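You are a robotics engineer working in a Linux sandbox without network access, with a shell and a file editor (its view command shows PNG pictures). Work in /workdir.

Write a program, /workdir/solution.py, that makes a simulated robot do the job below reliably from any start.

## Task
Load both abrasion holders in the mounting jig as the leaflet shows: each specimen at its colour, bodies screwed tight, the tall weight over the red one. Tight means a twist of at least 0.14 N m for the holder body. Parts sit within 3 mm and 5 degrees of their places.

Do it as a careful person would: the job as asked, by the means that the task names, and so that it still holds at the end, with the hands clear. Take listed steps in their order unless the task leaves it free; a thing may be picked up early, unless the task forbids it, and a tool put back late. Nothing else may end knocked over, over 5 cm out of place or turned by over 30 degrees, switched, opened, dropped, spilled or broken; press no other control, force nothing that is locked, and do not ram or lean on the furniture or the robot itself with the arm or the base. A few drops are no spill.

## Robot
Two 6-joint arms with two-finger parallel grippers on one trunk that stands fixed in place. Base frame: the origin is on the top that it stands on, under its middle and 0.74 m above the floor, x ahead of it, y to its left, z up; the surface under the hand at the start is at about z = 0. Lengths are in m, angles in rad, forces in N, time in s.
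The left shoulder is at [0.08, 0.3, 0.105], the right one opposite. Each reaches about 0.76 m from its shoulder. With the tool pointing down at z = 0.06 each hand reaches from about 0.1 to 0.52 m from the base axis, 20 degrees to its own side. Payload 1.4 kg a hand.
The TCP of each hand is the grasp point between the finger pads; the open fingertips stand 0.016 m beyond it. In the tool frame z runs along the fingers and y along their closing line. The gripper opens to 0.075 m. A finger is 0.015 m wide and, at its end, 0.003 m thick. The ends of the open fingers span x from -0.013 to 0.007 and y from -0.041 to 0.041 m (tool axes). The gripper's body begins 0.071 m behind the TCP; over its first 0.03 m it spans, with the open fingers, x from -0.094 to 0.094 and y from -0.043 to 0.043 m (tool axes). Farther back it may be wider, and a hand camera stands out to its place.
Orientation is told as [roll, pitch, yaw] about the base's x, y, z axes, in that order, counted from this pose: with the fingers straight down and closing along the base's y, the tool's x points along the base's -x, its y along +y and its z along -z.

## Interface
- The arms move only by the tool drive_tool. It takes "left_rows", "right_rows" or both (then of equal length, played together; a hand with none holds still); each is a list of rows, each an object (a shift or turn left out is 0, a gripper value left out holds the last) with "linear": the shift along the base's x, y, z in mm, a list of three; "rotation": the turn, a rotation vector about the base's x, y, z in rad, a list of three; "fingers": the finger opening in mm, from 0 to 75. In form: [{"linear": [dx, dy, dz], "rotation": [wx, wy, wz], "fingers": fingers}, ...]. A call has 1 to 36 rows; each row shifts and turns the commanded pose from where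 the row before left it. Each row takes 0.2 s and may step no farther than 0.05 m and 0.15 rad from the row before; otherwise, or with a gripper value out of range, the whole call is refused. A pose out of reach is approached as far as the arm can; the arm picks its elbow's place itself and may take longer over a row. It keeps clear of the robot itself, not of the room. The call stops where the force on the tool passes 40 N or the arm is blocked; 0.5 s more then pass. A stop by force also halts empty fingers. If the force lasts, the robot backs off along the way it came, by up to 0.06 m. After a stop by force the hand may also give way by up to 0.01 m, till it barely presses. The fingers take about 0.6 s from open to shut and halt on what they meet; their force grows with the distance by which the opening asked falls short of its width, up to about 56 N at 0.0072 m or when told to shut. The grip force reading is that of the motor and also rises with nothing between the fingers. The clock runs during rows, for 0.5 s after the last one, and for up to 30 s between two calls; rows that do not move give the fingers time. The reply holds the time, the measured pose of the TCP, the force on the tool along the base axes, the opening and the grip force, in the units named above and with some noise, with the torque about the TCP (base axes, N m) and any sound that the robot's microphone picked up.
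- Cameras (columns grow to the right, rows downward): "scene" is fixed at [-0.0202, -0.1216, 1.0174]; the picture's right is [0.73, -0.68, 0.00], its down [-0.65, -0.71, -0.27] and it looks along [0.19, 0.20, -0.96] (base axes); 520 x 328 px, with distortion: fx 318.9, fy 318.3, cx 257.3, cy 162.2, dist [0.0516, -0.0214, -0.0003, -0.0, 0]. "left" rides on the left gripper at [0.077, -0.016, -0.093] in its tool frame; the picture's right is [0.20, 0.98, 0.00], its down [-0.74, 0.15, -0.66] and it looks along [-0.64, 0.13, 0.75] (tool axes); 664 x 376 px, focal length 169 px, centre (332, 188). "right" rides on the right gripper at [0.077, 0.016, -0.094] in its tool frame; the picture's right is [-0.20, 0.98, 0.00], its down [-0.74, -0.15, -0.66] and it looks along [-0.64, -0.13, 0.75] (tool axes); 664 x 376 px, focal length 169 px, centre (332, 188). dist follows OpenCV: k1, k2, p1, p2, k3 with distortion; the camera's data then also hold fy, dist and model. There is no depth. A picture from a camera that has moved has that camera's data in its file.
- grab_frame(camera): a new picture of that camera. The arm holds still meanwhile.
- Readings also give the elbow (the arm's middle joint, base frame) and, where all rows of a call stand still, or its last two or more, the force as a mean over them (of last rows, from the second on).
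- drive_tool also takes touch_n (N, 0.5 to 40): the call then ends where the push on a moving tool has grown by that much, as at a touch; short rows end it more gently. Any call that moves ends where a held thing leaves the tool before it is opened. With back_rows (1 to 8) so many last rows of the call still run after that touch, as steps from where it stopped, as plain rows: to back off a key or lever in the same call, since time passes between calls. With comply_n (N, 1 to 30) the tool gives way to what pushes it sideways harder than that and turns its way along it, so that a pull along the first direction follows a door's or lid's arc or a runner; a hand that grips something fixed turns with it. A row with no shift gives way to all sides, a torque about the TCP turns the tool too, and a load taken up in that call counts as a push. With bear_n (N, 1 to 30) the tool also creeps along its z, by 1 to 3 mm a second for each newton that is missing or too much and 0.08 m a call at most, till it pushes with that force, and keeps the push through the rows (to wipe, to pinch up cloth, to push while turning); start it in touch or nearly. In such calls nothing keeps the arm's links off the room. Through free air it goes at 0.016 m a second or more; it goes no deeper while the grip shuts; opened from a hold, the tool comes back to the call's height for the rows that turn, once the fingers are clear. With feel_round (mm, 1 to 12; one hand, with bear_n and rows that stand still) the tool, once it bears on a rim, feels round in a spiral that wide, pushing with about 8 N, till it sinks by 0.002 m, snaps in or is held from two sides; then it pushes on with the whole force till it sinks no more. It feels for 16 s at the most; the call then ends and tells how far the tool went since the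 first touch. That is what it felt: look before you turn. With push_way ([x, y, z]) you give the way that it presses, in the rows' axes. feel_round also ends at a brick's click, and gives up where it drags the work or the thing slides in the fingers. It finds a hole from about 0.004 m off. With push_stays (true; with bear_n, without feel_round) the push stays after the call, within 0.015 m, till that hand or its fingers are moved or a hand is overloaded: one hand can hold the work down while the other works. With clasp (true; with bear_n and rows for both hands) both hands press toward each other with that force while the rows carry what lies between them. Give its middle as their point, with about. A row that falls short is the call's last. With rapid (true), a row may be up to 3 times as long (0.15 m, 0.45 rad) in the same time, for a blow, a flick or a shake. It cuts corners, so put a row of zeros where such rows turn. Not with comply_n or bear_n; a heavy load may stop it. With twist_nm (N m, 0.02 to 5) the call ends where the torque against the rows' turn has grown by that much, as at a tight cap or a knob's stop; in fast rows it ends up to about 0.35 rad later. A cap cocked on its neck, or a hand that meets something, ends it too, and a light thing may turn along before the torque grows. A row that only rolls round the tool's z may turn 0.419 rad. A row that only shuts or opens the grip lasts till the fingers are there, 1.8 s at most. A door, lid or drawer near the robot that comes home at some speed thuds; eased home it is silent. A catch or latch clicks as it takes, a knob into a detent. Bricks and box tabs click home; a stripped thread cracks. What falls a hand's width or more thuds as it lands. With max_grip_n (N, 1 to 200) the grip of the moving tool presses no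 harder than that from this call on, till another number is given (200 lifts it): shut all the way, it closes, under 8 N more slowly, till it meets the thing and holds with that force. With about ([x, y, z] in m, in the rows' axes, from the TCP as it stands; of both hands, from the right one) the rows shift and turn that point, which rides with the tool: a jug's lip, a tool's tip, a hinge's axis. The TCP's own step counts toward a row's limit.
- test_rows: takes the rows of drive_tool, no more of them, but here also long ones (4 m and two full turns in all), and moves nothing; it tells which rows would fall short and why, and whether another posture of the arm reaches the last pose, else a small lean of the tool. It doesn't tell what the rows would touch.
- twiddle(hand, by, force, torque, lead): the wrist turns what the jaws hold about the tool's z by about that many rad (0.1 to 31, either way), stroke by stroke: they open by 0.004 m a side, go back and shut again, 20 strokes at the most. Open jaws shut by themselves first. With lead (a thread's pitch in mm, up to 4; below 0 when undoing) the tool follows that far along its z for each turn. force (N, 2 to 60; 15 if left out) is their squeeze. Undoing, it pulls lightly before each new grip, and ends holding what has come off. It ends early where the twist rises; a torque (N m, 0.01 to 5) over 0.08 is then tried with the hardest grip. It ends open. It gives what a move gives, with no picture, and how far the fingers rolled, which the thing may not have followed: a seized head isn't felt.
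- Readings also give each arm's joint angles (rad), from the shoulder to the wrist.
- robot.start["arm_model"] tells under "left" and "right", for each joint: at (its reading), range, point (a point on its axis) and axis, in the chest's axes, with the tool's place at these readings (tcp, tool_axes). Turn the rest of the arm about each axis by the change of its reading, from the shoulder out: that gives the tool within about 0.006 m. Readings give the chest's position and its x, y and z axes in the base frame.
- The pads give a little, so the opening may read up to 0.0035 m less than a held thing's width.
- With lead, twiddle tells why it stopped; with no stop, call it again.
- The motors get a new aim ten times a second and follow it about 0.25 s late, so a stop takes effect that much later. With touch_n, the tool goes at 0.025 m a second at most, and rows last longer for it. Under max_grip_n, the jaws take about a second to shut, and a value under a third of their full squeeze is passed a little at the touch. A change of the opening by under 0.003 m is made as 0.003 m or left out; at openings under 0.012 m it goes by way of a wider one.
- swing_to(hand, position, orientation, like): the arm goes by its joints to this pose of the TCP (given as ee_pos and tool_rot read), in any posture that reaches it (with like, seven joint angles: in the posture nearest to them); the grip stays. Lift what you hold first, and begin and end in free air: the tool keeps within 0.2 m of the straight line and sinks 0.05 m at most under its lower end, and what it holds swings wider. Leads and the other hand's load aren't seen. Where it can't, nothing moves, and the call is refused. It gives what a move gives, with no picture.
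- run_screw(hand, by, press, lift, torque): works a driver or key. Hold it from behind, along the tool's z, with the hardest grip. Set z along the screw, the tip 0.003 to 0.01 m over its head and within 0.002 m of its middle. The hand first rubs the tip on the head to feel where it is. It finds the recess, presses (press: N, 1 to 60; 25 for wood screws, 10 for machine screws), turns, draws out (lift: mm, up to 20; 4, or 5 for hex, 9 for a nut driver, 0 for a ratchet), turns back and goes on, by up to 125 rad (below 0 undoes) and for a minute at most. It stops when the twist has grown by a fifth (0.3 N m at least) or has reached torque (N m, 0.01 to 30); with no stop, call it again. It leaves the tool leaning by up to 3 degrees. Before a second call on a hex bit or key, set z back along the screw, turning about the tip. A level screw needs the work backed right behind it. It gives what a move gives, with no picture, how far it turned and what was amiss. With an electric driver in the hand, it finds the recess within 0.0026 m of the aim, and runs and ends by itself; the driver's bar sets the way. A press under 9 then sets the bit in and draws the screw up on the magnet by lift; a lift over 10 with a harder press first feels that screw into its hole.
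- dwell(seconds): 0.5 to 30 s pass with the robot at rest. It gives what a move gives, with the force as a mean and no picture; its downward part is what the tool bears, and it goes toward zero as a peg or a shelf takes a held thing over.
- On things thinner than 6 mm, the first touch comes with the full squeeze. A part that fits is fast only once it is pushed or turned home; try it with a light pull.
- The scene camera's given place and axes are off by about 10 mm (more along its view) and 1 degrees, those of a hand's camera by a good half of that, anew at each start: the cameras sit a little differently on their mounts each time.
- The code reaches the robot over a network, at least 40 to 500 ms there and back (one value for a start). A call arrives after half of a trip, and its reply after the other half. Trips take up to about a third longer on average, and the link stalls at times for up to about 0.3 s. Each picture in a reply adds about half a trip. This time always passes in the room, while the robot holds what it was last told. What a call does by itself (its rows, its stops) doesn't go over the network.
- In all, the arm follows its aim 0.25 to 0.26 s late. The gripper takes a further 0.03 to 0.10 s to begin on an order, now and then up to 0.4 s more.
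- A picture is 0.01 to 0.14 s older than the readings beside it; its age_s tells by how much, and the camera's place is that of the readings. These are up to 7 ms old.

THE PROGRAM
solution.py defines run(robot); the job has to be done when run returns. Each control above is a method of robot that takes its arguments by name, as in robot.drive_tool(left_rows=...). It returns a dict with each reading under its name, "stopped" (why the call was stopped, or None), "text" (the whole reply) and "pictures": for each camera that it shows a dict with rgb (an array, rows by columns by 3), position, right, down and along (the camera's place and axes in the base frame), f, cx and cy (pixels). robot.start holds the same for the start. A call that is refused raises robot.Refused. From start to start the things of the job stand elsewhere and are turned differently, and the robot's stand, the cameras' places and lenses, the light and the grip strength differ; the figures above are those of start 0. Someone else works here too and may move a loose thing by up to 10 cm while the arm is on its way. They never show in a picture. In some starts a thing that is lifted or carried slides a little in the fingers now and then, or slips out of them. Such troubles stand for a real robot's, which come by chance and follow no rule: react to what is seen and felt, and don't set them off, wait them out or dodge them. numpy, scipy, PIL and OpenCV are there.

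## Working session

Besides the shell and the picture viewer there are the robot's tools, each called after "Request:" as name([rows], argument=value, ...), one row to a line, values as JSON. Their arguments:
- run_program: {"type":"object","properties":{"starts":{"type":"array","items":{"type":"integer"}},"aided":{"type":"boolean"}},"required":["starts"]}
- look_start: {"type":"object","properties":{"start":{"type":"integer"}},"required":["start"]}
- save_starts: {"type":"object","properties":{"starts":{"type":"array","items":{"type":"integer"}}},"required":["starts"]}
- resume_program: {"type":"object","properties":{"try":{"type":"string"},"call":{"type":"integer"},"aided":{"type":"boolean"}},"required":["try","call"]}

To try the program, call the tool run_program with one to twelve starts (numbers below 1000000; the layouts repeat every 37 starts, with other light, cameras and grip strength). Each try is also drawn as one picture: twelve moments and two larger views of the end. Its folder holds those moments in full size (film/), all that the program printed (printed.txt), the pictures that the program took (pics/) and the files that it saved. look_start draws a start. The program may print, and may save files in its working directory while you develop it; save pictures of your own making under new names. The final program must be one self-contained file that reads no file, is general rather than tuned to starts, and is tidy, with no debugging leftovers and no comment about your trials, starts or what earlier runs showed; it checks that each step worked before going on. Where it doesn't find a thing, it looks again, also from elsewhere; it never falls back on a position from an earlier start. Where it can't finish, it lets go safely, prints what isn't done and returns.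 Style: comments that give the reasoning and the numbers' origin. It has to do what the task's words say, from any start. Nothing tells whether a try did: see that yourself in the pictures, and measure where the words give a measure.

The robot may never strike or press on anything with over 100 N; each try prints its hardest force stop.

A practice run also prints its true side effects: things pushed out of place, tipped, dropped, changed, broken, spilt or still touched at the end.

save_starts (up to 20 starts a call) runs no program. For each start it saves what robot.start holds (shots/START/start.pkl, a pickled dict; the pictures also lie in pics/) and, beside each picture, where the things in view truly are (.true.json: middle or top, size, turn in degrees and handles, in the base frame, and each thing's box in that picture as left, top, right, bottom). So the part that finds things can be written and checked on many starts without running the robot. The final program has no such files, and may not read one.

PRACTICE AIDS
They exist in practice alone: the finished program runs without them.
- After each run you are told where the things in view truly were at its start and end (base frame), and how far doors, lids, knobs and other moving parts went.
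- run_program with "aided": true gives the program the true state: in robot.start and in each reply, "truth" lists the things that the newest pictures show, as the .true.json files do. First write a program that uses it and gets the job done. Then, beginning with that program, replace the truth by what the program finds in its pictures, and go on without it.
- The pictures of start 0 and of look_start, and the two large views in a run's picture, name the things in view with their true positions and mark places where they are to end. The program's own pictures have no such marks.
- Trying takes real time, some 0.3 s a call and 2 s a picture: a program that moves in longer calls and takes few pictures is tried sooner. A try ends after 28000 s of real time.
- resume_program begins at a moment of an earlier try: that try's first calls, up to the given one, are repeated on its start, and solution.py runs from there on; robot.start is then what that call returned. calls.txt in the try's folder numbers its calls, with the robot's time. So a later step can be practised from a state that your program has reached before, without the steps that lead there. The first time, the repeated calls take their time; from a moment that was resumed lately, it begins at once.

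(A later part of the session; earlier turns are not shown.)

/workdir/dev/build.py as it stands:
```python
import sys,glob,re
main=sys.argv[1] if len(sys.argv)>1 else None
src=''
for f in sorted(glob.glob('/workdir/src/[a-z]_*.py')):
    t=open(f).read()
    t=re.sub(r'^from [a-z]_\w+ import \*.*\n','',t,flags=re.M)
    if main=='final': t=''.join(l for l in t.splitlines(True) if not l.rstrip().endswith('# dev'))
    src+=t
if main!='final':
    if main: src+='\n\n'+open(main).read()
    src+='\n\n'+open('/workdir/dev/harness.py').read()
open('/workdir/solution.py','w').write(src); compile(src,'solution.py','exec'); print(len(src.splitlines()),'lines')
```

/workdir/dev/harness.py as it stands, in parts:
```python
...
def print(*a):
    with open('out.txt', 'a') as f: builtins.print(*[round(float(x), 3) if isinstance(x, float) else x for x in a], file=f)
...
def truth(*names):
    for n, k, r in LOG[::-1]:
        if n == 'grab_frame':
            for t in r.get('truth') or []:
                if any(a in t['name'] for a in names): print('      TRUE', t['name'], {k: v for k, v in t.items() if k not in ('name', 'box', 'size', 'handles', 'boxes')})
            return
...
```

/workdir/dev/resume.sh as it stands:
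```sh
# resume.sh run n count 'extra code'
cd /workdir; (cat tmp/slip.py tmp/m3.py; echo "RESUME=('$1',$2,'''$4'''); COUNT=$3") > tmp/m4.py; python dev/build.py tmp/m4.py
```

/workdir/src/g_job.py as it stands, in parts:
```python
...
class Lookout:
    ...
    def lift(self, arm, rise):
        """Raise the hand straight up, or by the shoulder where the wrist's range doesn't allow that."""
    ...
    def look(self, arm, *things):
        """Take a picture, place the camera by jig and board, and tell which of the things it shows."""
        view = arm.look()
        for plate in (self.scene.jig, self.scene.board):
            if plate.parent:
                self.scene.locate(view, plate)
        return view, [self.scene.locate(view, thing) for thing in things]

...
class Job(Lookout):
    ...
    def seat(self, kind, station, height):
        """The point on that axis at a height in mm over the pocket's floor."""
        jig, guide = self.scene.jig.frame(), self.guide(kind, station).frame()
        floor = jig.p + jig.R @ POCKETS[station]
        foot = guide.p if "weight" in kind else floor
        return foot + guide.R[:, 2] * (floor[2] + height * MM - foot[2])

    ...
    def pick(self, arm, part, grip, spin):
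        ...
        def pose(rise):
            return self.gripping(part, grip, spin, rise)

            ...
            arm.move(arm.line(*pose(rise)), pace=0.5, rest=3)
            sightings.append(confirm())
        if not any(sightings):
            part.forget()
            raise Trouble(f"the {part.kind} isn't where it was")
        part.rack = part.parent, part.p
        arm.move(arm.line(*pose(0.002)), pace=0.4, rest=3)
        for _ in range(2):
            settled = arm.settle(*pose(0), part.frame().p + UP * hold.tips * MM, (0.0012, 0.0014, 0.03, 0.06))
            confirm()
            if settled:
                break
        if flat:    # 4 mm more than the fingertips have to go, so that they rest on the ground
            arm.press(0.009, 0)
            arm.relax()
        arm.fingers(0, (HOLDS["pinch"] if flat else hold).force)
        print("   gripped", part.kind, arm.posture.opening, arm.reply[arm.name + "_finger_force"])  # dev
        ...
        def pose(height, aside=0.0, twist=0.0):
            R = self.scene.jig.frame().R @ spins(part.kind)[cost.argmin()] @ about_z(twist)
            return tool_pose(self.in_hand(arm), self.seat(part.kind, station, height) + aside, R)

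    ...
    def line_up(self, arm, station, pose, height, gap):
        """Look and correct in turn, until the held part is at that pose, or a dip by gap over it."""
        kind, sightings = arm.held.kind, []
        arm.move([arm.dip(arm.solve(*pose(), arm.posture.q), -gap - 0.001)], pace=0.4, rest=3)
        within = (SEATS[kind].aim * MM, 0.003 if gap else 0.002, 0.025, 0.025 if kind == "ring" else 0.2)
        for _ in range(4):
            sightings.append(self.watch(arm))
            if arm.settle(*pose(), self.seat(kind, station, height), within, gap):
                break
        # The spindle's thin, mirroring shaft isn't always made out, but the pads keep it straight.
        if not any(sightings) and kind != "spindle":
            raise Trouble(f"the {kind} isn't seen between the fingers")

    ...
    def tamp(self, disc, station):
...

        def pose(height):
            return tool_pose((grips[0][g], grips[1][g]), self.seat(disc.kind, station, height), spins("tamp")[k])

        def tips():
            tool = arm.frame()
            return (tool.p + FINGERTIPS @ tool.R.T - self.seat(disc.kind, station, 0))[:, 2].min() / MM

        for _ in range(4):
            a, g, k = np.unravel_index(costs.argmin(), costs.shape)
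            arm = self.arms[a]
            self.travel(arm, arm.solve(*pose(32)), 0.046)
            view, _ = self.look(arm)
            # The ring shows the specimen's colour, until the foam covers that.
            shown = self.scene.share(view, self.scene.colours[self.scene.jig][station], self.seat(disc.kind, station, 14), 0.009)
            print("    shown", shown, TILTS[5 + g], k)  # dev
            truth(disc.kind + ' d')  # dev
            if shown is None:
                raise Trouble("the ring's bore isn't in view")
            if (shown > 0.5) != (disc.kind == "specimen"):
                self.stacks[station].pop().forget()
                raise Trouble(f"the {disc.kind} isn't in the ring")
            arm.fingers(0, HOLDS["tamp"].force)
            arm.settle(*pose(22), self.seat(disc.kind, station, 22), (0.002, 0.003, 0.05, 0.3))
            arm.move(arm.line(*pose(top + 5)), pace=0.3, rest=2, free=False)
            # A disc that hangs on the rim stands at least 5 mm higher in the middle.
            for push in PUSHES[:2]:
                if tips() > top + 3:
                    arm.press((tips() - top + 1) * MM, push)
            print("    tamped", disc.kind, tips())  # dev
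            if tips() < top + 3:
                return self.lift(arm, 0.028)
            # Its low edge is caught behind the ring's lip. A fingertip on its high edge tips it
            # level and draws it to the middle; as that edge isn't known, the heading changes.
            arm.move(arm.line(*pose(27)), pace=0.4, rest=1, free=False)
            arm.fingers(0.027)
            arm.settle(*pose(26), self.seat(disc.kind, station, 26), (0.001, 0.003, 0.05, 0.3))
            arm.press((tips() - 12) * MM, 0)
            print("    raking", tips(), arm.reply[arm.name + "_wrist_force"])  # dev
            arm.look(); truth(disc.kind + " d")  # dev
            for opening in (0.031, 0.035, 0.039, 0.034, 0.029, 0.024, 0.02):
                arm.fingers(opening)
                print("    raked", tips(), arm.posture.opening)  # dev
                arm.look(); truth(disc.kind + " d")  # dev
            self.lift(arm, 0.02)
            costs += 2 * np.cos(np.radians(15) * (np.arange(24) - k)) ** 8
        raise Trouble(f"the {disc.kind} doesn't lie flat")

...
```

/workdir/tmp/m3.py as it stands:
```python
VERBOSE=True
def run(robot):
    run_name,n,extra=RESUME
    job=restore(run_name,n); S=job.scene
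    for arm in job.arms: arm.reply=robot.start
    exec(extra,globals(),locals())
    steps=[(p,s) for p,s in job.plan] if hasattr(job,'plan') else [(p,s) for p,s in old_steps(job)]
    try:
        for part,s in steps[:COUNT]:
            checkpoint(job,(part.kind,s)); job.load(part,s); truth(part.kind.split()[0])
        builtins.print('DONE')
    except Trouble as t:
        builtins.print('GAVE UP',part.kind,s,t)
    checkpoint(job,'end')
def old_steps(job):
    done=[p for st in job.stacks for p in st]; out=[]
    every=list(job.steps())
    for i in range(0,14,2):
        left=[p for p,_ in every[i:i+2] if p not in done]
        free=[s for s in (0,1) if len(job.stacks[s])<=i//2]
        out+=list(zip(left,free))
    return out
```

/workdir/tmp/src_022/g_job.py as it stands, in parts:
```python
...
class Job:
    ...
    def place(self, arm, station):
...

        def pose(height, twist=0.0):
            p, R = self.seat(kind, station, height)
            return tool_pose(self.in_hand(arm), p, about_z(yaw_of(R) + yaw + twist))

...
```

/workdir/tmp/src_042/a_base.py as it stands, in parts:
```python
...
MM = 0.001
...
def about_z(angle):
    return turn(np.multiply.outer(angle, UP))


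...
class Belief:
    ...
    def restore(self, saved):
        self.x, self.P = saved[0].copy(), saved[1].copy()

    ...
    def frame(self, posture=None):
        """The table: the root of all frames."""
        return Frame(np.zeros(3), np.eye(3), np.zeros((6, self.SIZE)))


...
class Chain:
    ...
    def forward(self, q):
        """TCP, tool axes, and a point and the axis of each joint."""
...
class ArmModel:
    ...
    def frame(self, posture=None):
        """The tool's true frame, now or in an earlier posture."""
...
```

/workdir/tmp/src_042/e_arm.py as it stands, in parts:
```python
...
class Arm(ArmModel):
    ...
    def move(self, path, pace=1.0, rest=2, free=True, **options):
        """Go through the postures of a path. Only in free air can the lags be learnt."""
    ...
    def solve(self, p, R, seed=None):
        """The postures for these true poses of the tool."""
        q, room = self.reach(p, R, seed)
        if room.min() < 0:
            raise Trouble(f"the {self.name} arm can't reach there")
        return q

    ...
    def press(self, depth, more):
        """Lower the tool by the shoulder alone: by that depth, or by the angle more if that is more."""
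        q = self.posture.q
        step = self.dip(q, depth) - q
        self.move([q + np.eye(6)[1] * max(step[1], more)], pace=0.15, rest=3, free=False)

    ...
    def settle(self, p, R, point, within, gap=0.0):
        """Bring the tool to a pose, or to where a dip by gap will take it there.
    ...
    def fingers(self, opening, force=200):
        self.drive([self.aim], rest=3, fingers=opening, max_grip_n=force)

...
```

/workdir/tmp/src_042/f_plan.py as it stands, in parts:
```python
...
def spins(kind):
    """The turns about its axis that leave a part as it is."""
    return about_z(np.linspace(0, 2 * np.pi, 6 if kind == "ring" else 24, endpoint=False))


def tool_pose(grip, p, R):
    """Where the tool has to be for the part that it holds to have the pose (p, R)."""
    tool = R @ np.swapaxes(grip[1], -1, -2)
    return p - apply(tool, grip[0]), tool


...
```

```bash
cd /workdir && grep -v "fit\|settle\|TRUE blue\|board" runs/044_start37/out.txt | cut -c1-140 | head -120
```

```text
== ck 149 ('specimen', 1)
  choose specimen 1 left 0.586 take 0.585 tilt 0.0 0 0.008 None
   gripped specimen 0.037 6.3
  ** ASIDE [0.003 0.002 0.   ]
    placed specimen 2.0 0.0
    shown 1.0 0.0 22
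      TRUE red specimen disc {'centre': [0.293, 0.056, 0.023], 'yaw': -175.0, 'tilt': 32, 'foot_top_z': [0.01, 0.035]}
    tamped specimen 14.194
    raking 15.769 [-4.5, 2.6, -0.4]
      TRUE red specimen disc {'centre': [0.29, 0.056, 0.015], 'yaw': -171.0, 'tilt': 0, 'foot_top_z': [0.014, 0.016]}
    raked 15.597 0.031
      TRUE red specimen disc {'centre': [0.29, 0.056, 0.015], 'yaw': -171.0, 'tilt': 0, 'foot_top_z': [0.014, 0.016]}
    raked 15.437 0.032
      TRUE red specimen disc {'centre': [0.29, 0.056, 0.015], 'yaw': -171.0, 'tilt': 0, 'foot_top_z': [0.014, 0.016]}
    raked 15.486 0.032
      TRUE red specimen disc {'centre': [0.29, 0.056, 0.015], 'yaw': -171.0, 'tilt': 0, 'foot_top_z': [0.014, 0.016]}
    raked 15.578 0.032
      TRUE red specimen disc {'centre': [0.29, 0.056, 0.015], 'yaw': -171.0, 'tilt': 0, 'foot_top_z': [0.014, 0.016]}
    raked 15.464 0.029
      TRUE red specimen disc {'centre': [0.29, 0.056, 0.015], 'yaw': -171.0, 'tilt': 0, 'foot_top_z': [0.014, 0.016]}
    raked 15.03 0.024
      TRUE red specimen disc {'centre': [0.29, 0.056, 0.015], 'yaw': -171.0, 'tilt': 0, 'foot_top_z': [0.014, 0.016]}
    raked 14.987 0.02
      TRUE red specimen disc {'centre': [0.29, 0.056, 0.015], 'yaw': -171.0, 'tilt': 0, 'foot_top_z': [0.014, 0.016]}
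    shown 1.0 0.0 18
      TRUE red specimen disc {'centre': [0.29, 0.056, 0.015], 'yaw': -171.0, 'tilt': 0, 'foot_top_z': [0.014, 0.016]}
    tamped specimen 6.129
      TRUE red specimen disc {'centre': [0.29, 0.056, 0.015], 'yaw': -171.0, 'tilt': 0, 'foot_top_z': [0.014, 0.016]}
== ck 209 ('foam', 0)
  choose foam 0 left 0.481 take 0.48 tilt 0.0 0 0.008 None
   gripped foam 0.033 4.0
  ** ASIDE [-0.002 -0.003  0.   ]
    placed foam 4.0 0.0
    shown 0.0 0.0 22
      TRUE foam disc {'centre': [0.29, 0.164, 0.017], 'yaw': -130.0, 'tilt': 0, 'foot_top_z': [0.016, 0.019]}
      TRUE foam disc {'centre': [0.412, 0.347, 0.022], 'yaw': -91.0, 'tilt': 0, 'foot_top_z': [0.02, 0.023]}
    tamped foam 8.446
      TRUE foam disc {'centre': [0.29, 0.164, 0.017], 'yaw': -130.0, 'tilt': 0, 'foot_top_z': [0.016, 0.019]}
      TRUE foam disc {'centre': [0.412, 0.347, 0.022], 'yaw': -91.0, 'tilt': 0, 'foot_top_z': [0.02, 0.023]}
== ck 241 ('foam', 1)
  choose foam 1 left 0.621 take 0.62 tilt 0.0 0 0.008 None
   gripped foam 0.035 2.2
  ** ASIDE [ 0.003 -0.003  0.   ]
    placed foam 4.0 0.0
    shown 0.0 0.0 21
      TRUE foam disc {'centre': [0.29, 0.164, 0.017], 'yaw': -130.0, 'tilt': 0, 'foot_top_z': [0.016, 0.019]}
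      TRUE foam disc {'centre': [0.29, 0.055, 0.017], 'yaw': 167.0, 'tilt': 0, 'foot_top_z': [0.016, 0.019]}
    tamped foam 8.369
      TRUE foam disc {'centre': [0.29, 0.164, 0.017], 'yaw': -130.0, 'tilt': 0, 'foot_top_z': [0.016, 0.019]}
      TRUE foam disc {'centre': [0.29, 0.055, 0.017], 'yaw': 167.0, 'tilt': 0, 'foot_top_z': [0.016, 0.019]}
== ck 277 end
```

```bash
cd /workdir && for d in runs/04[12]_*; do echo $(basename $d) $(grep "== ck" $d/out.txt | sed -n 3p); done; python - <<'E'
f='src/g_job.py'; t=open(f).read()
def rep(a,b):
    global t
    assert t.count(a)==1,(t.count(a),a); t=t.replace(a,b)
rep('''            arm.fingers(0.027)
''','''            arm.fingers(0.027)
            arm.look(); truth(disc.colour + " " + disc.kind)  # dev
''')
t=t.replace('truth(disc.kind + " d")','truth(disc.colour + " " + disc.kind)').replace("truth(disc.kind + ' d')",'truth(disc.colour + " " + disc.kind)')
rep("(0.031, 0.035, 0.039, 0.034, 0.029, 0.024, 0.02)","(0.033, 0.039, 0.03, 0.02)")
open(f,'w').write(t)
f='tmp/m3.py'; t=open(f).read()
rep("    job=restore(run_name,n); S=job.scene\n","""    if ',' in run_name:   # several candidates run:n -> the one whose arms stand as now
        c=[(a.split(':')[0],int(a.split(':')[1])) for a in run_name.split(',')]
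        run_name,n=min(c,key=lambda x:sum(np.abs(a.chain.forward(a.posture.q)[0]-robot.start[a.name+'_ee_pos']).sum() for a in restore(*x).arms)); print('resuming',run_name,n)
    job=restore(run_name,n); S=job.scene
""")
open(f,'w').write(t)
E
```

```text
041_start30 == ck 178 ('specimen', 0)
041_start31 == ck 130 ('specimen', 0)
041_start33 == ck 135 ('specimen', 0)
041_start34 == ck 126 ('specimen', 0)
041_start36 == ck 119 ('specimen', 0)
041_start49 == ck 135 ('specimen', 0)
042_start27 == ck 124 ('specimen', 0)
042_start37 == ck 110 ('specimen', 0)
042_start38 == ck 118 ('specimen', 0)
042_start40 == ck 112 ('specimen', 0)
042_start41 == ck 116 ('specimen', 0)
042_start42 == ck 136 ('specimen', 0)
```

```bash
cd /workdir && sh dev/resume.sh 042_start27:124,042_start38:118,042_start40:112,042_start41:116,042_start42:136 0 2 'rng=np.random.default_rng(n); ASIDE.update({("specimen",s):(rng.uniform(3.6,4.6),rng.uniform(0,6.28)) for s in (0,1)})'
```

```text
2256 lines
```

Request:
resume_program(try="042_start27", call=124, aided=true)

```text
start 27: the program ran to its end; ended at 413 s after 136 calls; force stops 0; side effects: none; picture: runs/045_start27/film.png
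truly, at the start (base frame, m): holder ring middle [0.207, -0.008, 0.008], turned -115.0 degrees; blue specimen disc middle [0.388, 0.08, 0.021], turned -79.0 degrees; foam disc middle [0.447, 0.092, 0.022], turned -79.0 degrees; holder insert middle [0.248, -0.09, 0.01], turned 1.0 degrees; holder spindle middle [0.412, -0.04, 0.058], turned -79.0 degrees; low loading weight middle [0.444, -0.283, 0.01], turned 75.0 degrees; holder ring middle [0.339, 0.228, 0.008], turned -93.0 degrees; red specimen disc middle [0.399, 0.021, 0.021], turned -79.0 degrees; foam disc middle [0.458, 0.033, 0.022], turned -79.0 degrees; holder insert middle [0.255, -0.308, 0.01], turned 25.0 degrees; holder spindle middle [0.471, -0.028, 0.058], turned -79.0 degrees; tall loading weight middle [0.391, -0.451, 0.016], turned 90.0 degrees; holder body middle [0.417, -0.188, 0.024], turned 93.0 degrees; holder body middle [0.386, -0.366, 0.024], turned 173.0 degrees; leaflet middle [0.623, -0.177, 0.133], turned -91.0 degrees; specimen board middle [0.429, 0.027, 0.017], turned -79.0 degrees
truly, at the end (base frame, m): holder ring middle [0.34, -0.245, 0.02], turned 150.0 degrees; blue specimen disc middle [0.34, -0.134, 0.015], turned -106.0 degrees; foam disc middle [0.447, 0.092, 0.022], turned -79.0 degrees; holder spindle middle [0.412, -0.04, 0.058], turned -79.0 degrees; low loading weight middle [0.444, -0.283, 0.01], turned 75.0 degrees; holder ring middle [0.34, -0.135, 0.02], turned -150.0 degrees; red specimen disc middle [0.339, -0.245, 0.015], turned -116.0 degrees; foam disc middle [0.458, 0.033, 0.022], turned -79.0 degrees; holder insert middle [0.255, -0.308, 0.01], turned 25.0 degrees; holder spindle middle [0.471, -0.028, 0.058], turned -79.0 degrees; tall loading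 weight middle [0.391, -0.451, 0.016], turned 90.0 degrees; holder body middle [0.417, -0.188, 0.024], turned 93.0 degrees; holder body middle [0.386, -0.366, 0.024], turned 173.0 degrees; leaflet middle [0.623, -0.177, 0.133], turned -91.0 degrees; specimen board middle [0.429, 0.027, 0.017], turned -79.0 degrees
DONE
calls 136 pictures 40 real 224s cpu 10s
```

Request:
resume_program(try="042_start38", call=118, aided=true)

```text
start 38: the program ran to its end; ended at 350 s after 124 calls; force stops 0; side effects: none; picture: runs/046_start38/film.png
truly, at the start (base frame, m): holder ring middle [0.287, 0.289, 0.008], turned 46.0 degrees; blue specimen disc middle [0.387, 0.379, 0.021], turned -94.0 degrees; foam disc middle [0.446, 0.375, 0.022], turned -94.0 degrees; holder insert middle [0.489, -0.213, 0.01], turned -48.0 degrees; holder spindle middle [0.378, 0.257, 0.058], turned -94.0 degrees; low loading weight middle [0.455, 0.148, 0.01], turned -162.0 degrees; holder ring middle [0.207, 0.11, 0.008], turned 33.0 degrees; red specimen disc middle [0.383, 0.319, 0.021], turned -94.0 degrees; foam disc middle [0.442, 0.315, 0.022], turned -94.0 degrees; holder insert middle [0.173, -0.026, 0.01], turned -22.0 degrees; holder spindle middle [0.439, 0.254, 0.058], turned -94.0 degrees; tall loading weight middle [0.46, -0.073, 0.016], turned -154.0 degrees; holder body middle [0.336, -0.068, 0.024], turned -47.0 degrees; holder body middle [0.304, -0.259, 0.024], turned -34.0 degrees; specimen board middle [0.412, 0.317, 0.017], turned -94.0 degrees; leaflet middle [0.616, 0.137, 0.133], turned -90.0 degrees
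truly, at the end (base frame, m): holder ring middle [0.34, 0.165, 0.02], turned -30.0 degrees; blue specimen disc middle [0.343, 0.163, 0.022], turned -124.0 degrees; foam disc middle [0.446, 0.375, 0.022], turned -94.0 degrees; holder insert middle [0.489, -0.213, 0.01], turned -48.0 degrees; holder spindle middle [0.378, 0.257, 0.058], turned -94.0 degrees; low loading weight middle [0.455, 0.148, 0.01], turned -162.0 degrees; holder ring middle [0.34, 0.055, 0.02], turned 30.0 degrees; red specimen disc middle [0.383, 0.319, 0.021], turned -94.0 degrees; holder insert middle [0.173, -0.026, 0.01], turned -22.0 degrees; tall loading weight middle [0.46, -0.073, 0.016], turned -154.0 degrees; holder body middle [0.336, -0.068, 0.024], turned -47.0 degrees; holder body middle [0.304, -0.259, 0.024], turned -34.0 degrees; specimen board middle [0.412, 0.317, 0.017], turned -94.0 degrees; leaflet middle [0.616, 0.137, 0.133], turned -90.0 degrees
GAVE UP specimen 0 the specimen doesn't lie flat
calls 124 pictures 38 real 181s cpu 5s
```

Request:
resume_program(try="042_start40", call=112, aided=true)

```text
start 40: the program ran to its end; ended at 438 s after 184 calls; force stops 0; side effects: none; picture: runs/047_start40/film.png
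truly, at the start (base frame, m): holder ring middle [0.195, 0.186, 0.008], turned 156.0 degrees; blue specimen disc middle [0.268, 0.439, 0.021], turned -73.0 degrees; foam disc middle [0.326, 0.457, 0.022], turned -73.0 degrees; holder insert middle [0.324, -0.037, 0.01], turned -89.0 degrees; holder spindle middle [0.303, 0.322, 0.058], turned -73.0 degrees; low loading weight middle [0.464, -0.004, 0.01], turned -139.0 degrees; holder ring middle [0.416, 0.186, 0.008], turned 122.0 degrees; red specimen disc middle [0.285, 0.382, 0.021], turned -73.0 degrees; foam disc middle [0.343, 0.399, 0.022], turned -73.0 degrees; holder insert middle [0.367, -0.15, 0.01], turned 50.0 degrees; holder spindle middle [0.361, 0.34, 0.058], turned -73.0 degrees; tall loading weight middle [0.444, -0.113, 0.016], turned -157.0 degrees; holder body middle [0.577, -0.217, 0.024], turned 76.0 degrees; holder body middle [0.153, 0.057, 0.024], turned -158.0 degrees; specimen board middle [0.314, 0.39, 0.017], turned -73.0 degrees; leaflet middle [0.619, 0.135, 0.133], turned -92.0 degrees
truly, at the end (base frame, m): holder ring middle [0.34, 0.055, 0.02], turned 89.0 degrees; blue specimen disc middle [0.34, 0.166, 0.015], turned -129.0 degrees; foam disc middle [0.326, 0.457, 0.022], turned -73.0 degrees; holder insert middle [0.324, -0.037, 0.01], turned -89.0 degrees; holder spindle middle [0.303, 0.322, 0.058], turned -73.0 degrees; low loading weight middle [0.464, -0.004, 0.01], turned -139.0 degrees; holder ring middle [0.341, 0.165, 0.02], turned 150.0 degrees; red specimen disc middle [0.341, 0.054, 0.015], turned 179.0 degrees; foam disc middle [0.343, 0.399, 0.022], turned -73.0 degrees; holder insert middle [0.367, -0.15, 0.01], turned 50.0 degrees; holder spindle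 middle [0.361, 0.34, 0.058], turned -73.0 degrees; tall loading weight middle [0.444, -0.113, 0.016], turned -157.0 degrees; holder body middle [0.577, -0.217, 0.024], turned 76.0 degrees; holder body middle [0.153, 0.057, 0.024], turned -158.0 degrees; leaflet middle [0.619, 0.135, 0.133], turned -92.0 degrees; specimen board middle [0.314, 0.39, 0.017], turned -73.0 degrees
DONE
calls 184 pictures 57 real 296s cpu 11s
```

```bash
cd /workdir && cat > dev/rk.sh <<'E'
for d in "$@"; do echo "#### $d"; grep -v "fit\|settle\|board\|choose\|gripped\|placed" $d/out.txt | sed -E "s/ *TRUE (\w+) .*'centre': (\[[^]]*\]).*'tilt': ([0-9]+).*/@\1 \2 \3/" | tr '\n' ' ' | sed 's/==/\n==/g; s/shown/\n   shown/g' | tr -s ' '; echo; done
E
sh dev/rk.sh runs/04[567]_*
```

```text
#### runs/045_start27
resuming 042_start27 124 
== ck 124 ('specimen', 0) ** ASIDE [ 0.001 -0.004 0. ] 
 shown 0.9605306 0.0 3 @blue [0.34, -0.138, 0.023] 31 tamped specimen 14.273 @blue [0.34, -0.138, 0.023] 31 raking 20.438 [-5.9, -3.0, 4.9] @blue [0.34, -0.138, 0.023] 30 raked 21.541 0.033 @blue [0.341, -0.138, 0.023] 30 raked 21.419 0.039 @blue [0.341, -0.138, 0.023] 30 raked 21.744 0.03 @blue [0.34, -0.138, 0.023] 29 raked 21.757 0.02 @blue [0.34, -0.138, 0.023] 29 
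 shown 1.0 0.0 23 @blue [0.34, -0.138, 0.023] 29 tamped specimen 12.925 @blue [0.34, -0.138, 0.022] 30 raking 20.483 [-4.5, -1.9, 5.3] @blue [0.34, -0.138, 0.022] 29 raked 20.276 0.033 @blue [0.34, -0.138, 0.023] 29 raked 20.334 0.039 @blue [0.34, -0.138, 0.023] 28 raked 20.453 0.03 @blue [0.34, -0.138, 0.023] 28 raked 14.169 0.02 @blue [0.34, -0.134, 0.015] 0 
 shown 1.0 0.0 7 @blue [0.34, -0.134, 0.015] 0 tamped specimen 6.423 @blue [0.34, -0.134, 0.015] 0 @red [0.399, 0.021, 0.021] 0 
== ck 209 ('specimen', 1) ** ASIDE [-0. -0.005 0. ] 
 shown 1.0 0.0 1 @red [0.34, -0.248, 0.023] 32 tamped specimen 12.253 @red [0.34, -0.249, 0.023] 32 raking 21.652 [-4.2, -1.1, 4.2] @red [0.34, -0.249, 0.023] 32 raked 22.205 0.033 @red [0.34, -0.249, 0.023] 32 raked 22.246 0.039 @red [0.339, -0.245, 0.015] 0 raked 22.224 0.03 @red [0.339, -0.245, 0.015] 0 raked 22.13 0.02 @red [0.339, -0.245, 0.015] 0 
 shown 1.0 0.0 21 @red [0.339, -0.245, 0.015] 0 tamped specimen 5.552 @blue [0.34, -0.134, 0.015] 0 @red [0.339, -0.245, 0.015] 0 
== ck 260 end 
#### runs/046_start38
resuming 042_start38 118 
== ck 118 ('specimen', 0) ** ASIDE [ 0.004 -0.002 0. ] 
 shown 1.0 0.0 22 @blue [0.343, 0.164, 0.023] 33 tamped specimen 12.982 @blue [0.342, 0.164, 0.022] 31 raking 14.261 [-5.5, 2.2, -0.3] @blue [0.342, 0.164, 0.022] 31 raked 15.534 0.031 @blue [0.342, 0.163, 0.023] 31 raked 15.314 0.032 @blue [0.342, 0.164, 0.023] 31 raked 15.078 0.031 @blue [0.342, 0.163, 0.023] 30 raked 15.0 0.02 @blue [0.342, 0.163, 0.022] 30 
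 shown 1.0 0.0 18 @blue [0.342, 0.163, 0.022] 30 tamped specimen 12.219 @blue [0.342, 0.163, 0.022] 31 raking 20.878 [-5.8, 3.2, 2.8] @blue [0.342, 0.163, 0.022] 31 raked 20.916 0.033 @blue [0.343, 0.163, 0.022] 30 raked 21.348 0.039 @blue [0.343, 0.163, 0.022] 30 raked 20.621 0.029 @blue [0.343, 0.163, 0.022] 30 raked 18.984 0.019 @blue [0.343, 0.163, 0.022] 30 
 shown 1.0 0.0 1 @blue [0.343, 0.163, 0.022] 30 tamped specimen 12.128 @blue [0.343, 0.163, 0.022] 30 raking 18.633 [-5.2, 3.0, 2.9] @blue [0.343, 0.163, 0.022] 30 raked 18.978 0.033 @blue [0.343, 0.163, 0.022] 29 raked 19.302 0.039 @blue [0.343, 0.163, 0.022] 29 raked 17.722 0.029 @blue [0.342, 0.163, 0.022] 29 raked 16.358 0.019 @blue [0.342, 0.163, 0.022] 29 
 shown 0.95979816 0.24 4 @blue [0.342, 0.163, 0.022] 29 tamped specimen 9.177 @blue [0.343, 0.163, 0.022] 31 raking 19.598 [-5.3, 3.1, 3.3] @blue [0.343, 0.163, 0.022] 30 raked 20.363 0.033 @blue [0.343, 0.163, 0.022] 30 raked 20.817 0.039 @blue [0.343, 0.163, 0.022] 30 raked 20.718 0.03 @blue [0.343, 0.163, 0.022] 30 raked 20.625 0.02 @blue [0.343, 0.163, 0.022] 30 specimen: the specimen doesn't lie flat 
== ck 242 end 
#### runs/047_start40
resuming 042_start40 112 
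== ck 112 ('specimen', 0) ** ASIDE [ 0.002 -0.003 0. ] 
 shown 1.0 0.0 22 @blue [0.342, 0.162, 0.023] 32 tamped specimen 14.644 @blue [0.342, 0.162, 0.023] 32 raking 17.965 [-4.2, 1.9, 1.4] @blue [0.342, 0.162, 0.023] 32 raked 18.445 0.033 @blue [0.342, 0.162, 0.023] 32 raked 18.795 0.039 @blue [0.342, 0.162, 0.023] 32 raked 18.811 0.03 @blue [0.342, 0.162, 0.023] 32 raked 18.793 0.02 @blue [0.342, 0.162, 0.023] 32 
 shown 0.99283856 0.0 2 @blue [0.342, 0.162, 0.023] 32 tamped specimen 11.024 @blue [0.342, 0.162, 0.023] 32 raking 21.959 [-4.7, 3.9, 4.4] @blue [0.342, 0.162, 0.023] 32 raked 22.999 0.033 @blue [0.342, 0.162, 0.023] 32 raked 22.863 0.039 @blue [0.342, 0.163, 0.023] 27 raked 22.775 0.03 @blue [0.342, 0.163, 0.023] 27 raked 22.75 0.02 @blue [0.342, 0.163, 0.023] 27 
 shown 1.0 0.0 18 @blue [0.342, 0.163, 0.023] 27 tamped specimen 13.378 @blue [0.342, 0.163, 0.022] 28 raking 20.254 [-5.3, 2.6, 4.2] @blue [0.342, 0.163, 0.022] 27 raked 21.161 0.033 @blue [0.343, 0.163, 0.022] 27 raked 21.121 0.039 @blue [0.34, 0.166, 0.015] 0 raked 21.015 0.03 @blue [0.34, 0.166, 0.015] 0 raked 21.144 0.02 @blue [0.34, 0.166, 0.015] 0 
 shown 1.0 0.0 0 @blue [0.34, 0.166, 0.015] 0 tamped specimen 5.831 @blue [0.34, 0.166, 0.015] 0 @red [0.285, 0.382, 0.021] 0 
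== ck 219 ('specimen', 1) ** ASIDE [0.004 0. 0. ] 
 shown 1.0 0.0 21 @red [0.343, 0.055, 0.023] 33 tamped specimen 14.696 @red [0.343, 0.055, 0.023] 33 raking 21.793 [-2.5, 3.6, 3.0] @red [0.343, 0.055, 0.023] 32 raked 22.291 0.033 @red [0.342, 0.055, 0.023] 27 raked 22.478 0.039 @red [0.342, 0.055, 0.023] 27 raked 22.44 0.03 @red [0.342, 0.055, 0.023] 27 raked 22.394 0.02 @red [0.342, 0.055, 0.023] 27 
 shown 1.0 0.0 1 @red [0.342, 0.055, 0.023] 27 tamped specimen 14.482 @red [0.342, 0.055, 0.022] 26 raking 18.217 [-5.1, 3.8, 0.5] @red [0.342, 0.055, 0.022] 26 raked 19.199 0.033 @red [0.341, 0.054, 0.015] 0 raked 19.297 0.039 @red [0.341, 0.054, 0.015] 0 raked 19.157 0.03 @red [0.341, 0.054, 0.015] 0 raked 19.159 0.02 @red [0.341, 0.054, 0.015] 0 
 shown 1.0 0.0 17 @red [0.341, 0.054, 0.015] 0 tamped specimen 6.11 @blue [0.34, 0.166, 0.015] 0 @red [0.341, 0.054, 0.015] 0 
== ck 296 end 
```

```bash
cd /workdir; python - <<'E'
f='src/g_job.py'; t=open(f).read()
def rep(a,b):
    global t
    assert t.count(a)==1,(t.count(a),a); t=t.replace(a,b)
rep('''            arm.look(); truth(disc.colour + " " + disc.kind)  # dev
            arm.settle''','''            arm.settle''')
rep("arm.press((tips() - 12) * MM, 0)","arm.press((tips() - 7) * MM, 0)")
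rep('''            print("    tamped", disc.kind, tips())  # dev
''','''            print("    tamped", disc.kind, tips(), np.linalg.norm((arm.frame().p + arm.frame().R[:, 2] * 0.016 - self.seat(disc.kind, station, 0))[:2]) / MM)  # dev
''')
rep("(0.033, 0.039, 0.03, 0.02)","(0.04, 0.022, 0.04, 0.022)")
rep("for _ in range(4):\n            a, g, k","for _ in range(5):\n            a, g, k")
open(f,'w').write(t)
E
sh dev/resume.sh 042_start27:124,042_start38:118,042_start40:112,042_start41:116,042_start42:136 0 2 'rng=np.random.default_rng(n); ASIDE.update({("specimen",s):(rng.uniform(3.6,4.6),rng.uniform(0,6.28)) for s in (0,1)})'
```

```text
2255 lines
```

Request:
resume_program(try="042_start27", call=124, aided=true)

```text
start 27: the program ran to its end; ended at 445 s after 155 calls; force stops 0; side effects: none; picture: runs/048_start27/film.png
truly, at the start (base frame, m): holder ring middle [0.207, -0.008, 0.008], turned -115.0 degrees; blue specimen disc middle [0.388, 0.08, 0.021], turned -79.0 degrees; foam disc middle [0.447, 0.092, 0.022], turned -79.0 degrees; holder insert middle [0.248, -0.09, 0.01], turned 1.0 degrees; holder spindle middle [0.412, -0.04, 0.058], turned -79.0 degrees; low loading weight middle [0.444, -0.283, 0.01], turned 75.0 degrees; holder ring middle [0.339, 0.228, 0.008], turned -93.0 degrees; red specimen disc middle [0.399, 0.021, 0.021], turned -79.0 degrees; foam disc middle [0.458, 0.033, 0.022], turned -79.0 degrees; holder insert middle [0.255, -0.308, 0.01], turned 25.0 degrees; holder spindle middle [0.471, -0.028, 0.058], turned -79.0 degrees; tall loading weight middle [0.391, -0.451, 0.016], turned 90.0 degrees; holder body middle [0.417, -0.188, 0.024], turned 93.0 degrees; holder body middle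 [0.386, -0.366, 0.024], turned 173.0 degrees; leaflet middle [0.623, -0.177, 0.133], turned -91.0 degrees; specimen board middle [0.429, 0.027, 0.017], turned -79.0 degrees
truly, at the end (base frame, m): holder ring middle [0.34, -0.245, 0.02], turned 150.0 degrees; blue specimen disc middle [0.341, -0.138, 0.023], turned -115.0 degrees; foam disc middle [0.447, 0.092, 0.022], turned -79.0 degrees; holder insert middle [0.248, -0.09, 0.01], turned 1.0 degrees; holder spindle middle [0.412, -0.04, 0.058], turned -79.0 degrees; low loading weight middle [0.444, -0.283, 0.01], turned 75.0 degrees; holder ring middle [0.34, -0.135, 0.02], turned -150.0 degrees; red specimen disc middle [0.399, 0.021, 0.021], turned -79.0 degrees; foam disc middle [0.458, 0.033, 0.022], turned -79.0 degrees; holder insert middle [0.255, -0.308, 0.01], turned 25.0 degrees; holder spindle middle [0.471, -0.028, 0.058], turned -79.0 degrees; tall loading weight middle [0.391, -0.451, 0.016], turned 90.0 degrees; holder body middle [0.417, -0.188, 0.024], turned 93.0 degrees; holder body middle [0.386, -0.366, 0.024], turned 173.0 degrees; specimen board middle [0.429, 0.027, 0.017], turned -79.0 degrees; leaflet middle [0.623, -0.177, 0.133], turned -91.0 degrees
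GAVE UP specimen 0 the specimen doesn't lie flat
calls 155 pictures 40 real 229s cpu 7s
```

Request:
resume_program(try="042_start38", call=118, aided=true)

```text
start 38: the program ran to its end; ended at 383 s after 139 calls; force stops 0; side effects: none; picture: runs/049_start38/film.png
truly, at the start (base frame, m): holder ring middle [0.287, 0.289, 0.008], turned 46.0 degrees; blue specimen disc middle [0.387, 0.379, 0.021], turned -94.0 degrees; foam disc middle [0.446, 0.375, 0.022], turned -94.0 degrees; holder insert middle [0.489, -0.213, 0.01], turned -48.0 degrees; holder spindle middle [0.378, 0.257, 0.058], turned -94.0 degrees; low loading weight middle [0.455, 0.148, 0.01], turned -162.0 degrees; holder ring middle [0.207, 0.11, 0.008], turned 33.0 degrees; red specimen disc middle [0.383, 0.319, 0.021], turned -94.0 degrees; foam disc middle [0.442, 0.315, 0.022], turned -94.0 degrees; holder insert middle [0.173, -0.026, 0.01], turned -22.0 degrees; holder spindle middle [0.439, 0.254, 0.058], turned -94.0 degrees; tall loading weight middle [0.46, -0.073, 0.016], turned -154.0 degrees; holder body middle [0.336, -0.068, 0.024], turned -47.0 degrees; holder body middle [0.304, -0.259, 0.024], turned -34.0 degrees; specimen board middle [0.412, 0.317, 0.017], turned -94.0 degrees; leaflet middle [0.616, 0.137, 0.133], turned -90.0 degrees
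truly, at the end (base frame, m): holder ring middle [0.341, 0.165, 0.02], turned -30.0 degrees; blue specimen disc middle [0.343, 0.164, 0.022], turned -136.0 degrees; foam disc middle [0.446, 0.375, 0.022], turned -94.0 degrees; holder insert middle [0.489, -0.213, 0.01], turned -48.0 degrees; holder spindle middle [0.378, 0.257, 0.058], turned -94.0 degrees; low loading weight middle [0.455, 0.148, 0.01], turned -162.0 degrees; holder ring middle [0.34, 0.055, 0.02], turned 30.0 degrees; red specimen disc middle [0.383, 0.319, 0.021], turned -94.0 degrees; foam disc middle [0.442, 0.315, 0.022], turned -94.0 degrees; holder insert middle [0.173, -0.026, 0.01], turned -22.0 degrees; holder spindle middle [0.439, 0.254, 0.058], turned -94.0 degrees; tall loading weight middle [0.46, -0.073, 0.016], turned -154.0 degrees; holder body middle [0.336, -0.068, 0.024], turned -47.0 degrees; holder body middle [0.304, -0.259, 0.024], turned -34.0 degrees; specimen board middle [0.412, 0.317, 0.017], turned -94.0 degrees; leaflet middle [0.616, 0.137, 0.133], turned -90.0 degrees
GAVE UP specimen 0 the specimen doesn't lie flat
calls 139 pictures 39 real 212s cpu 6s
```

Request:
resume_program(try="042_start40", call=112, aided=true)

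```text
start 40: the program ran to its end; ended at 368 s after 126 calls; force stops 0; side effects: none; picture: runs/050_start40/film.png
truly, at the start (base frame, m): holder ring middle [0.195, 0.186, 0.008], turned 156.0 degrees; blue specimen disc middle [0.268, 0.439, 0.021], turned -73.0 degrees; foam disc middle [0.326, 0.457, 0.022], turned -73.0 degrees; holder insert middle [0.324, -0.037, 0.01], turned -89.0 degrees; holder spindle middle [0.303, 0.322, 0.058], turned -73.0 degrees; low loading weight middle [0.464, -0.004, 0.01], turned -139.0 degrees; holder ring middle [0.416, 0.186, 0.008], turned 122.0 degrees; red specimen disc middle [0.285, 0.382, 0.021], turned -73.0 degrees; foam disc middle [0.343, 0.399, 0.022], turned -73.0 degrees; holder insert middle [0.367, -0.15, 0.01], turned 50.0 degrees; holder spindle middle [0.361, 0.34, 0.058], turned -73.0 degrees; tall loading weight middle [0.444, -0.113, 0.016], turned -157.0 degrees; holder body middle [0.577, -0.217, 0.024], turned 76.0 degrees; holder body middle [0.153, 0.057, 0.024], turned -158.0 degrees; specimen board middle [0.314, 0.39, 0.017], turned -73.0 degrees; leaflet middle [0.619, 0.135, 0.133], turned -92.0 degrees
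truly, at the end (base frame, m): holder ring middle [0.34, 0.055, 0.02], turned 90.0 degrees; blue specimen disc middle [0.341, 0.165, 0.015], turned -130.0 degrees; foam disc middle [0.326, 0.457, 0.022], turned -73.0 degrees; holder insert middle [0.324, -0.037, 0.01], turned -89.0 degrees; holder spindle middle [0.303, 0.322, 0.058], turned -73.0 degrees; low loading weight middle [0.464, -0.004, 0.01], turned -139.0 degrees; holder ring middle [0.34, 0.165, 0.02], turned 150.0 degrees; red specimen disc middle [0.34, 0.055, 0.015], turned -165.0 degrees; foam disc middle [0.343, 0.399, 0.022], turned -73.0 degrees; holder insert middle [0.367, -0.15, 0.01], turned 50.0 degrees; holder spindle middle [0.361, 0.34, 0.058], turned -73.0 degrees; tall loading weight middle [0.444, -0.113, 0.016], turned -157.0 degrees; holder body middle [0.577, -0.217, 0.024], turned 76.0 degrees; holder body middle [0.153, 0.057, 0.024], turned -158.0 degrees; leaflet middle [0.619, 0.135, 0.133], turned -92.0 degrees; specimen board middle [0.314, 0.39, 0.017], turned -73.0 degrees
DONE
calls 126 pictures 37 real 188s cpu 10s
```

```bash
cd /workdir && sh dev/rk.sh runs/04[89]_* runs/050_*
```

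```text
#### runs/048_start27
resuming 042_start27 124 
== ck 124 ('specimen', 0) ** ASIDE [ 0.001 -0.004 0. ] 
 shown 0.9173584 0.0 3 @blue [0.34, -0.138, 0.023] 33 tamped specimen 13.257 0.473 raking 19.201 [-4.8, -3.6, 7.1] @blue [0.341, -0.137, 0.022] 27 raked 20.76 0.04 @blue [0.341, -0.138, 0.022] 27 raked 20.578 0.022 @blue [0.341, -0.138, 0.022] 27 raked 20.846 0.04 @blue [0.341, -0.138, 0.022] 27 raked 20.905 0.022 @blue [0.341, -0.138, 0.022] 27 
 shown 1.0 0.0 23 @blue [0.341, -0.138, 0.022] 27 tamped specimen 13.186 2.907 raking 18.782 [-4.9, -2.1, 6.3] @blue [0.341, -0.138, 0.022] 27 raked 20.572 0.04 @blue [0.341, -0.138, 0.023] 27 raked 20.595 0.022 @blue [0.341, -0.138, 0.022] 27 raked 20.891 0.04 @blue [0.341, -0.138, 0.022] 27 raked 20.855 0.022 @blue [0.341, -0.138, 0.022] 27 
 shown 0.8688965 0.0 7 @blue [0.341, -0.138, 0.022] 27 tamped specimen 14.654 1.603 raking 16.264 [-5.4, -2.1, 2.4] @blue [0.341, -0.138, 0.022] 29 raked 17.922 0.04 @blue [0.341, -0.137, 0.023] 29 raked 17.725 0.022 @blue [0.341, -0.137, 0.023] 29 raked 17.558 0.04 @blue [0.341, -0.138, 0.023] 29 raked 17.699 0.022 @blue [0.341, -0.138, 0.023] 29 
 shown 1.0 0.12 1 @blue [0.341, -0.138, 0.023] 29 tamped specimen 11.287 5.008 raking 19.327 [-4.8, -1.7, 6.6] @blue [0.342, -0.137, 0.022] 29 raked 19.441 0.04 @blue [0.341, -0.138, 0.022] 29 raked 16.511 0.022 @blue [0.341, -0.138, 0.022] 28 raked 17.408 0.04 @blue [0.341, -0.138, 0.023] 28 raked 16.935 0.023 @blue [0.341, -0.138, 0.023] 28 
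 shown 0.8409017 0.12 5 @blue [0.341, -0.138, 0.023] 28 tamped specimen 14.556 2.398 raking 18.947 [-3.4, -3.2, 5.4] @blue [0.341, -0.138, 0.022] 28 raked 20.32 0.04 @blue [0.341, -0.138, 0.023] 28 raked 19.929 0.022 @blue [0.341, -0.138, 0.023] 28 raked 19.916 0.04 @blue [0.341, -0.138, 0.023] 28 raked 19.984 0.022 @blue [0.341, -0.138, 0.023] 28 specimen: the specimen doesn't lie flat 
== ck 279 end 
#### runs/049_start38
resuming 042_start38 118 
== ck 118 ('specimen', 0) ** ASIDE [ 0.004 -0.002 0. ] 
 shown 1.0 0.0 22 @blue [0.342, 0.164, 0.023] 32 tamped specimen 12.446 3.117 raking 12.928 [-6.0, 3.2, 3.6] @blue [0.342, 0.163, 0.022] 30 raked 14.805 0.032 @blue [0.343, 0.164, 0.023] 30 raked 14.496 0.022 @blue [0.343, 0.163, 0.022] 30 raked 14.461 0.032 @blue [0.343, 0.164, 0.022] 31 raked 14.536 0.022 @blue [0.342, 0.163, 0.022] 31 
 shown 1.0 0.0 18 @blue [0.343, 0.163, 0.022] 31 tamped specimen 8.682 6.935 raking 20.038 [-5.6, 2.5, 6.3] @blue [0.343, 0.164, 0.022] 31 raked 20.795 0.04 @blue [0.343, 0.164, 0.022] 31 raked 17.261 0.022 @blue [0.343, 0.164, 0.022] 31 raked 18.078 0.039 @blue [0.343, 0.164, 0.022] 31 raked 16.065 0.022 @blue [0.343, 0.164, 0.022] 31 
 shown 1.0 0.0 1 @blue [0.343, 0.164, 0.022] 31 tamped specimen 11.4 2.102 raking 18.517 [-6.1, 1.8, 3.8] @blue [0.343, 0.164, 0.022] 31 raked 19.256 0.04 @blue [0.343, 0.163, 0.022] 30 raked 16.564 0.022 @blue [0.343, 0.163, 0.022] 31 raked 17.35 0.039 @blue [0.343, 0.163, 0.022] 31 raked 16.095 0.022 @blue [0.343, 0.163, 0.022] 31 
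 shown 0.9686279 0.24 4 @blue [0.343, 0.163, 0.022] 31 tamped specimen 9.644 2.027 raking 18.685 [-5.2, 2.8, 6.2] @blue [0.343, 0.163, 0.022] 30 raked 19.516 0.04 @blue [0.343, 0.163, 0.022] 30 raked 16.546 0.022 @blue [0.343, 0.163, 0.022] 30 raked 17.398 0.039 @blue [0.343, 0.163, 0.022] 31 raked 13.6 0.022 @blue [0.343, 0.163, 0.022] 31 
 shown 1.0 0.0 20 @blue [0.343, 0.163, 0.022] 31 tamped specimen 13.793 1.871 raking 18.527 [-5.5, 2.4, 4.4] @blue [0.343, 0.163, 0.022] 31 raked 18.921 0.04 @blue [0.343, 0.164, 0.022] 31 raked 16.336 0.022 @blue [0.343, 0.164, 0.022] 31 raked 17.14 0.039 @blue [0.343, 0.164, 0.022] 31 raked 16.447 0.023 @blue [0.343, 0.164, 0.022] 31 specimen: the specimen doesn't lie flat 
== ck 257 end 
#### runs/050_start40
resuming 042_start40 112 
== ck 112 ('specimen', 0) ** ASIDE [ 0.002 -0.003 0. ] 
 shown 1.0 0.0 22 @blue [0.342, 0.162, 0.023] 33 tamped specimen 15.221 0.819 raking 17.835 [-4.9, 1.4, 2.7] @blue [0.342, 0.162, 0.023] 32 raked 19.201 0.04 @blue [0.342, 0.162, 0.023] 32 raked 19.229 0.022 @blue [0.342, 0.162, 0.023] 32 raked 19.203 0.04 @blue [0.342, 0.162, 0.023] 32 raked 19.215 0.022 @blue [0.342, 0.162, 0.023] 32 
 shown 0.99812824 0.0 2 @blue [0.342, 0.162, 0.023] 32 tamped specimen 12.264 0.611 raking 16.811 [-5.2, 2.0, 3.9] @blue [0.341, 0.165, 0.015] 0 raked 18.838 0.04 @blue [0.341, 0.165, 0.015] 0 raked 18.842 0.022 @blue [0.341, 0.165, 0.015] 0 raked 19.046 0.04 @blue [0.341, 0.165, 0.015] 0 raked 18.972 0.022 @blue [0.341, 0.165, 0.015] 0 
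 shown 1.0 0.0 18 @blue [0.341, 0.165, 0.015] 0 tamped specimen 6.222 0.547 @blue [0.341, 0.165, 0.015] 0 @red [0.285, 0.382, 0.021] 0 
== ck 185 ('specimen', 1) ** ASIDE [0.004 0. 0. ] 
 shown 1.0 0.0 21 @red [0.343, 0.055, 0.023] 33 tamped specimen 14.391 1.58 raking 21.318 [-4.9, 4.6, 5.0] @red [0.343, 0.055, 0.023] 32 raked 22.223 0.04 @red [0.34, 0.055, 0.015] 0 raked 22.218 0.022 @red [0.34, 0.055, 0.015] 0 raked 22.214 0.04 @red [0.34, 0.055, 0.015] 0 raked 22.209 0.022 @red [0.34, 0.055, 0.015] 0 
 shown 1.0 0.0 1 @red [0.34, 0.055, 0.015] 0 tamped specimen 6.174 0.638 @blue [0.341, 0.165, 0.015] 0 @red [0.34, 0.055, 0.015] 0 
== ck 238 end 
```

```bash
cd /workdir; python - <<'E'
f='src/g_job.py'; t=open(f).read()
def rep(a,b):
    global t
    assert t.count(a)==1,(t.count(a),a); t=t.replace(a,b)
a=t.index("            arm.fingers(0.027)"); b=t.index("            self.lift(arm, 0.02)\n            costs")
t=t[:a]+'''            arm.fingers(0.035)
            arm.settle(*pose(26), self.seat(disc.kind, station, 26), (0.001, 0.003, 0.05, 0.3))
            arm.press((tips() - 13) * MM, 0)
            print("    raking", tips(), arm.reply[arm.name + "_wrist_force"])  # dev
            arm.look(); truth(disc.colour + " " + disc.kind)  # dev
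            arm.move(arm.solve(*pose(15, np.array([0.15, 0.3, 0.15, 0, -0.15, -0.3, -0.15, 0])), arm.posture.q), pace=0.35, free=False)
            print("    wrung", tips(), arm.reply[arm.name + "_wrist_force"])  # dev
            arm.look(); truth(disc.colour + " " + disc.kind)  # dev
            arm.fingers(0.024)
            arm.look(); truth(disc.colour + " " + disc.kind)  # dev
'''+t[b:]
rep('''        def pose(height):
            return tool_pose((grips[0][g], grips[1][g]), self.seat(disc.kind, station, height), spins("tamp")[k])
''','''        def pose(height, twist=0.0):
            return tool_pose((grips[0][g], grips[1][g]), self.seat(disc.kind, station, height), spins("tamp")[k] @ about_z(twist))
''')
open(f,'w').write(t)
E
sh dev/resume.sh 042_start27:124,042_start38:118,042_start40:112,042_start41:116,042_start42:136 0 2 'rng=np.random.default_rng(n); ASIDE.update({("specimen",s):(rng.uniform(3.6,4.6),rng.uniform(0,6.28)) for s in (0,1)})'
```

```text
2256 lines
```

Request:
resume_program(try="042_start27", call=124, aided=true)

```text
start 27: the program ran to its end; ended at 584 s after 210 calls; force stops 0; side effects: none; picture: runs/051_start27/film.png
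truly, at the start (base frame, m): holder ring middle [0.207, -0.008, 0.008], turned -115.0 degrees; blue specimen disc middle [0.388, 0.08, 0.021], turned -79.0 degrees; foam disc middle [0.447, 0.092, 0.022], turned -79.0 degrees; holder insert middle [0.248, -0.09, 0.01], turned 1.0 degrees; holder spindle middle [0.412, -0.04, 0.058], turned -79.0 degrees; low loading weight middle [0.444, -0.283, 0.01], turned 75.0 degrees; holder ring middle [0.339, 0.228, 0.008], turned -93.0 degrees; red specimen disc middle [0.399, 0.021, 0.021], turned -79.0 degrees; foam disc middle [0.458, 0.033, 0.022], turned -79.0 degrees; holder insert middle [0.255, -0.308, 0.01], turned 25.0 degrees; holder spindle middle [0.471, -0.028, 0.058], turned -79.0 degrees; tall loading weight middle [0.391, -0.451, 0.016], turned 90.0 degrees; holder body middle [0.417, -0.188, 0.024], turned 93.0 degrees; holder body middle [0.386, -0.366, 0.024], turned 173.0 degrees; leaflet middle [0.623, -0.177, 0.133], turned -91.0 degrees; specimen board middle [0.429, 0.027, 0.017], turned -79.0 degrees
truly, at the end (base frame, m): holder ring middle [0.34, -0.245, 0.02], turned 148.0 degrees; blue specimen disc middle [0.34, -0.136, 0.015], turned -91.0 degrees; foam disc middle [0.447, 0.092, 0.022], turned -79.0 degrees; holder insert middle [0.248, -0.09, 0.01], turned 1.0 degrees; holder spindle middle [0.412, -0.04, 0.058], turned -79.0 degrees; low loading weight middle [0.444, -0.283, 0.01], turned 75.0 degrees; holder ring middle [0.34, -0.135, 0.02], turned -150.0 degrees; red specimen disc middle [0.34, -0.248, 0.022], turned -114.0 degrees; foam disc middle [0.458, 0.033, 0.022], turned -79.0 degrees; holder insert middle [0.255, -0.308, 0.01], turned 25.0 degrees; holder spindle middle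 [0.471, -0.028, 0.058], turned -79.0 degrees; tall loading weight middle [0.391, -0.451, 0.016], turned 90.0 degrees; holder body middle [0.417, -0.188, 0.024], turned 93.0 degrees; holder body middle [0.386, -0.366, 0.024], turned 173.0 degrees; leaflet middle [0.623, -0.177, 0.133], turned -91.0 degrees; specimen board middle [0.429, 0.027, 0.017], turned -79.0 degrees
GAVE UP specimen 1 the specimen doesn't lie flat
calls 210 pictures 52 real 389s cpu 13s
```

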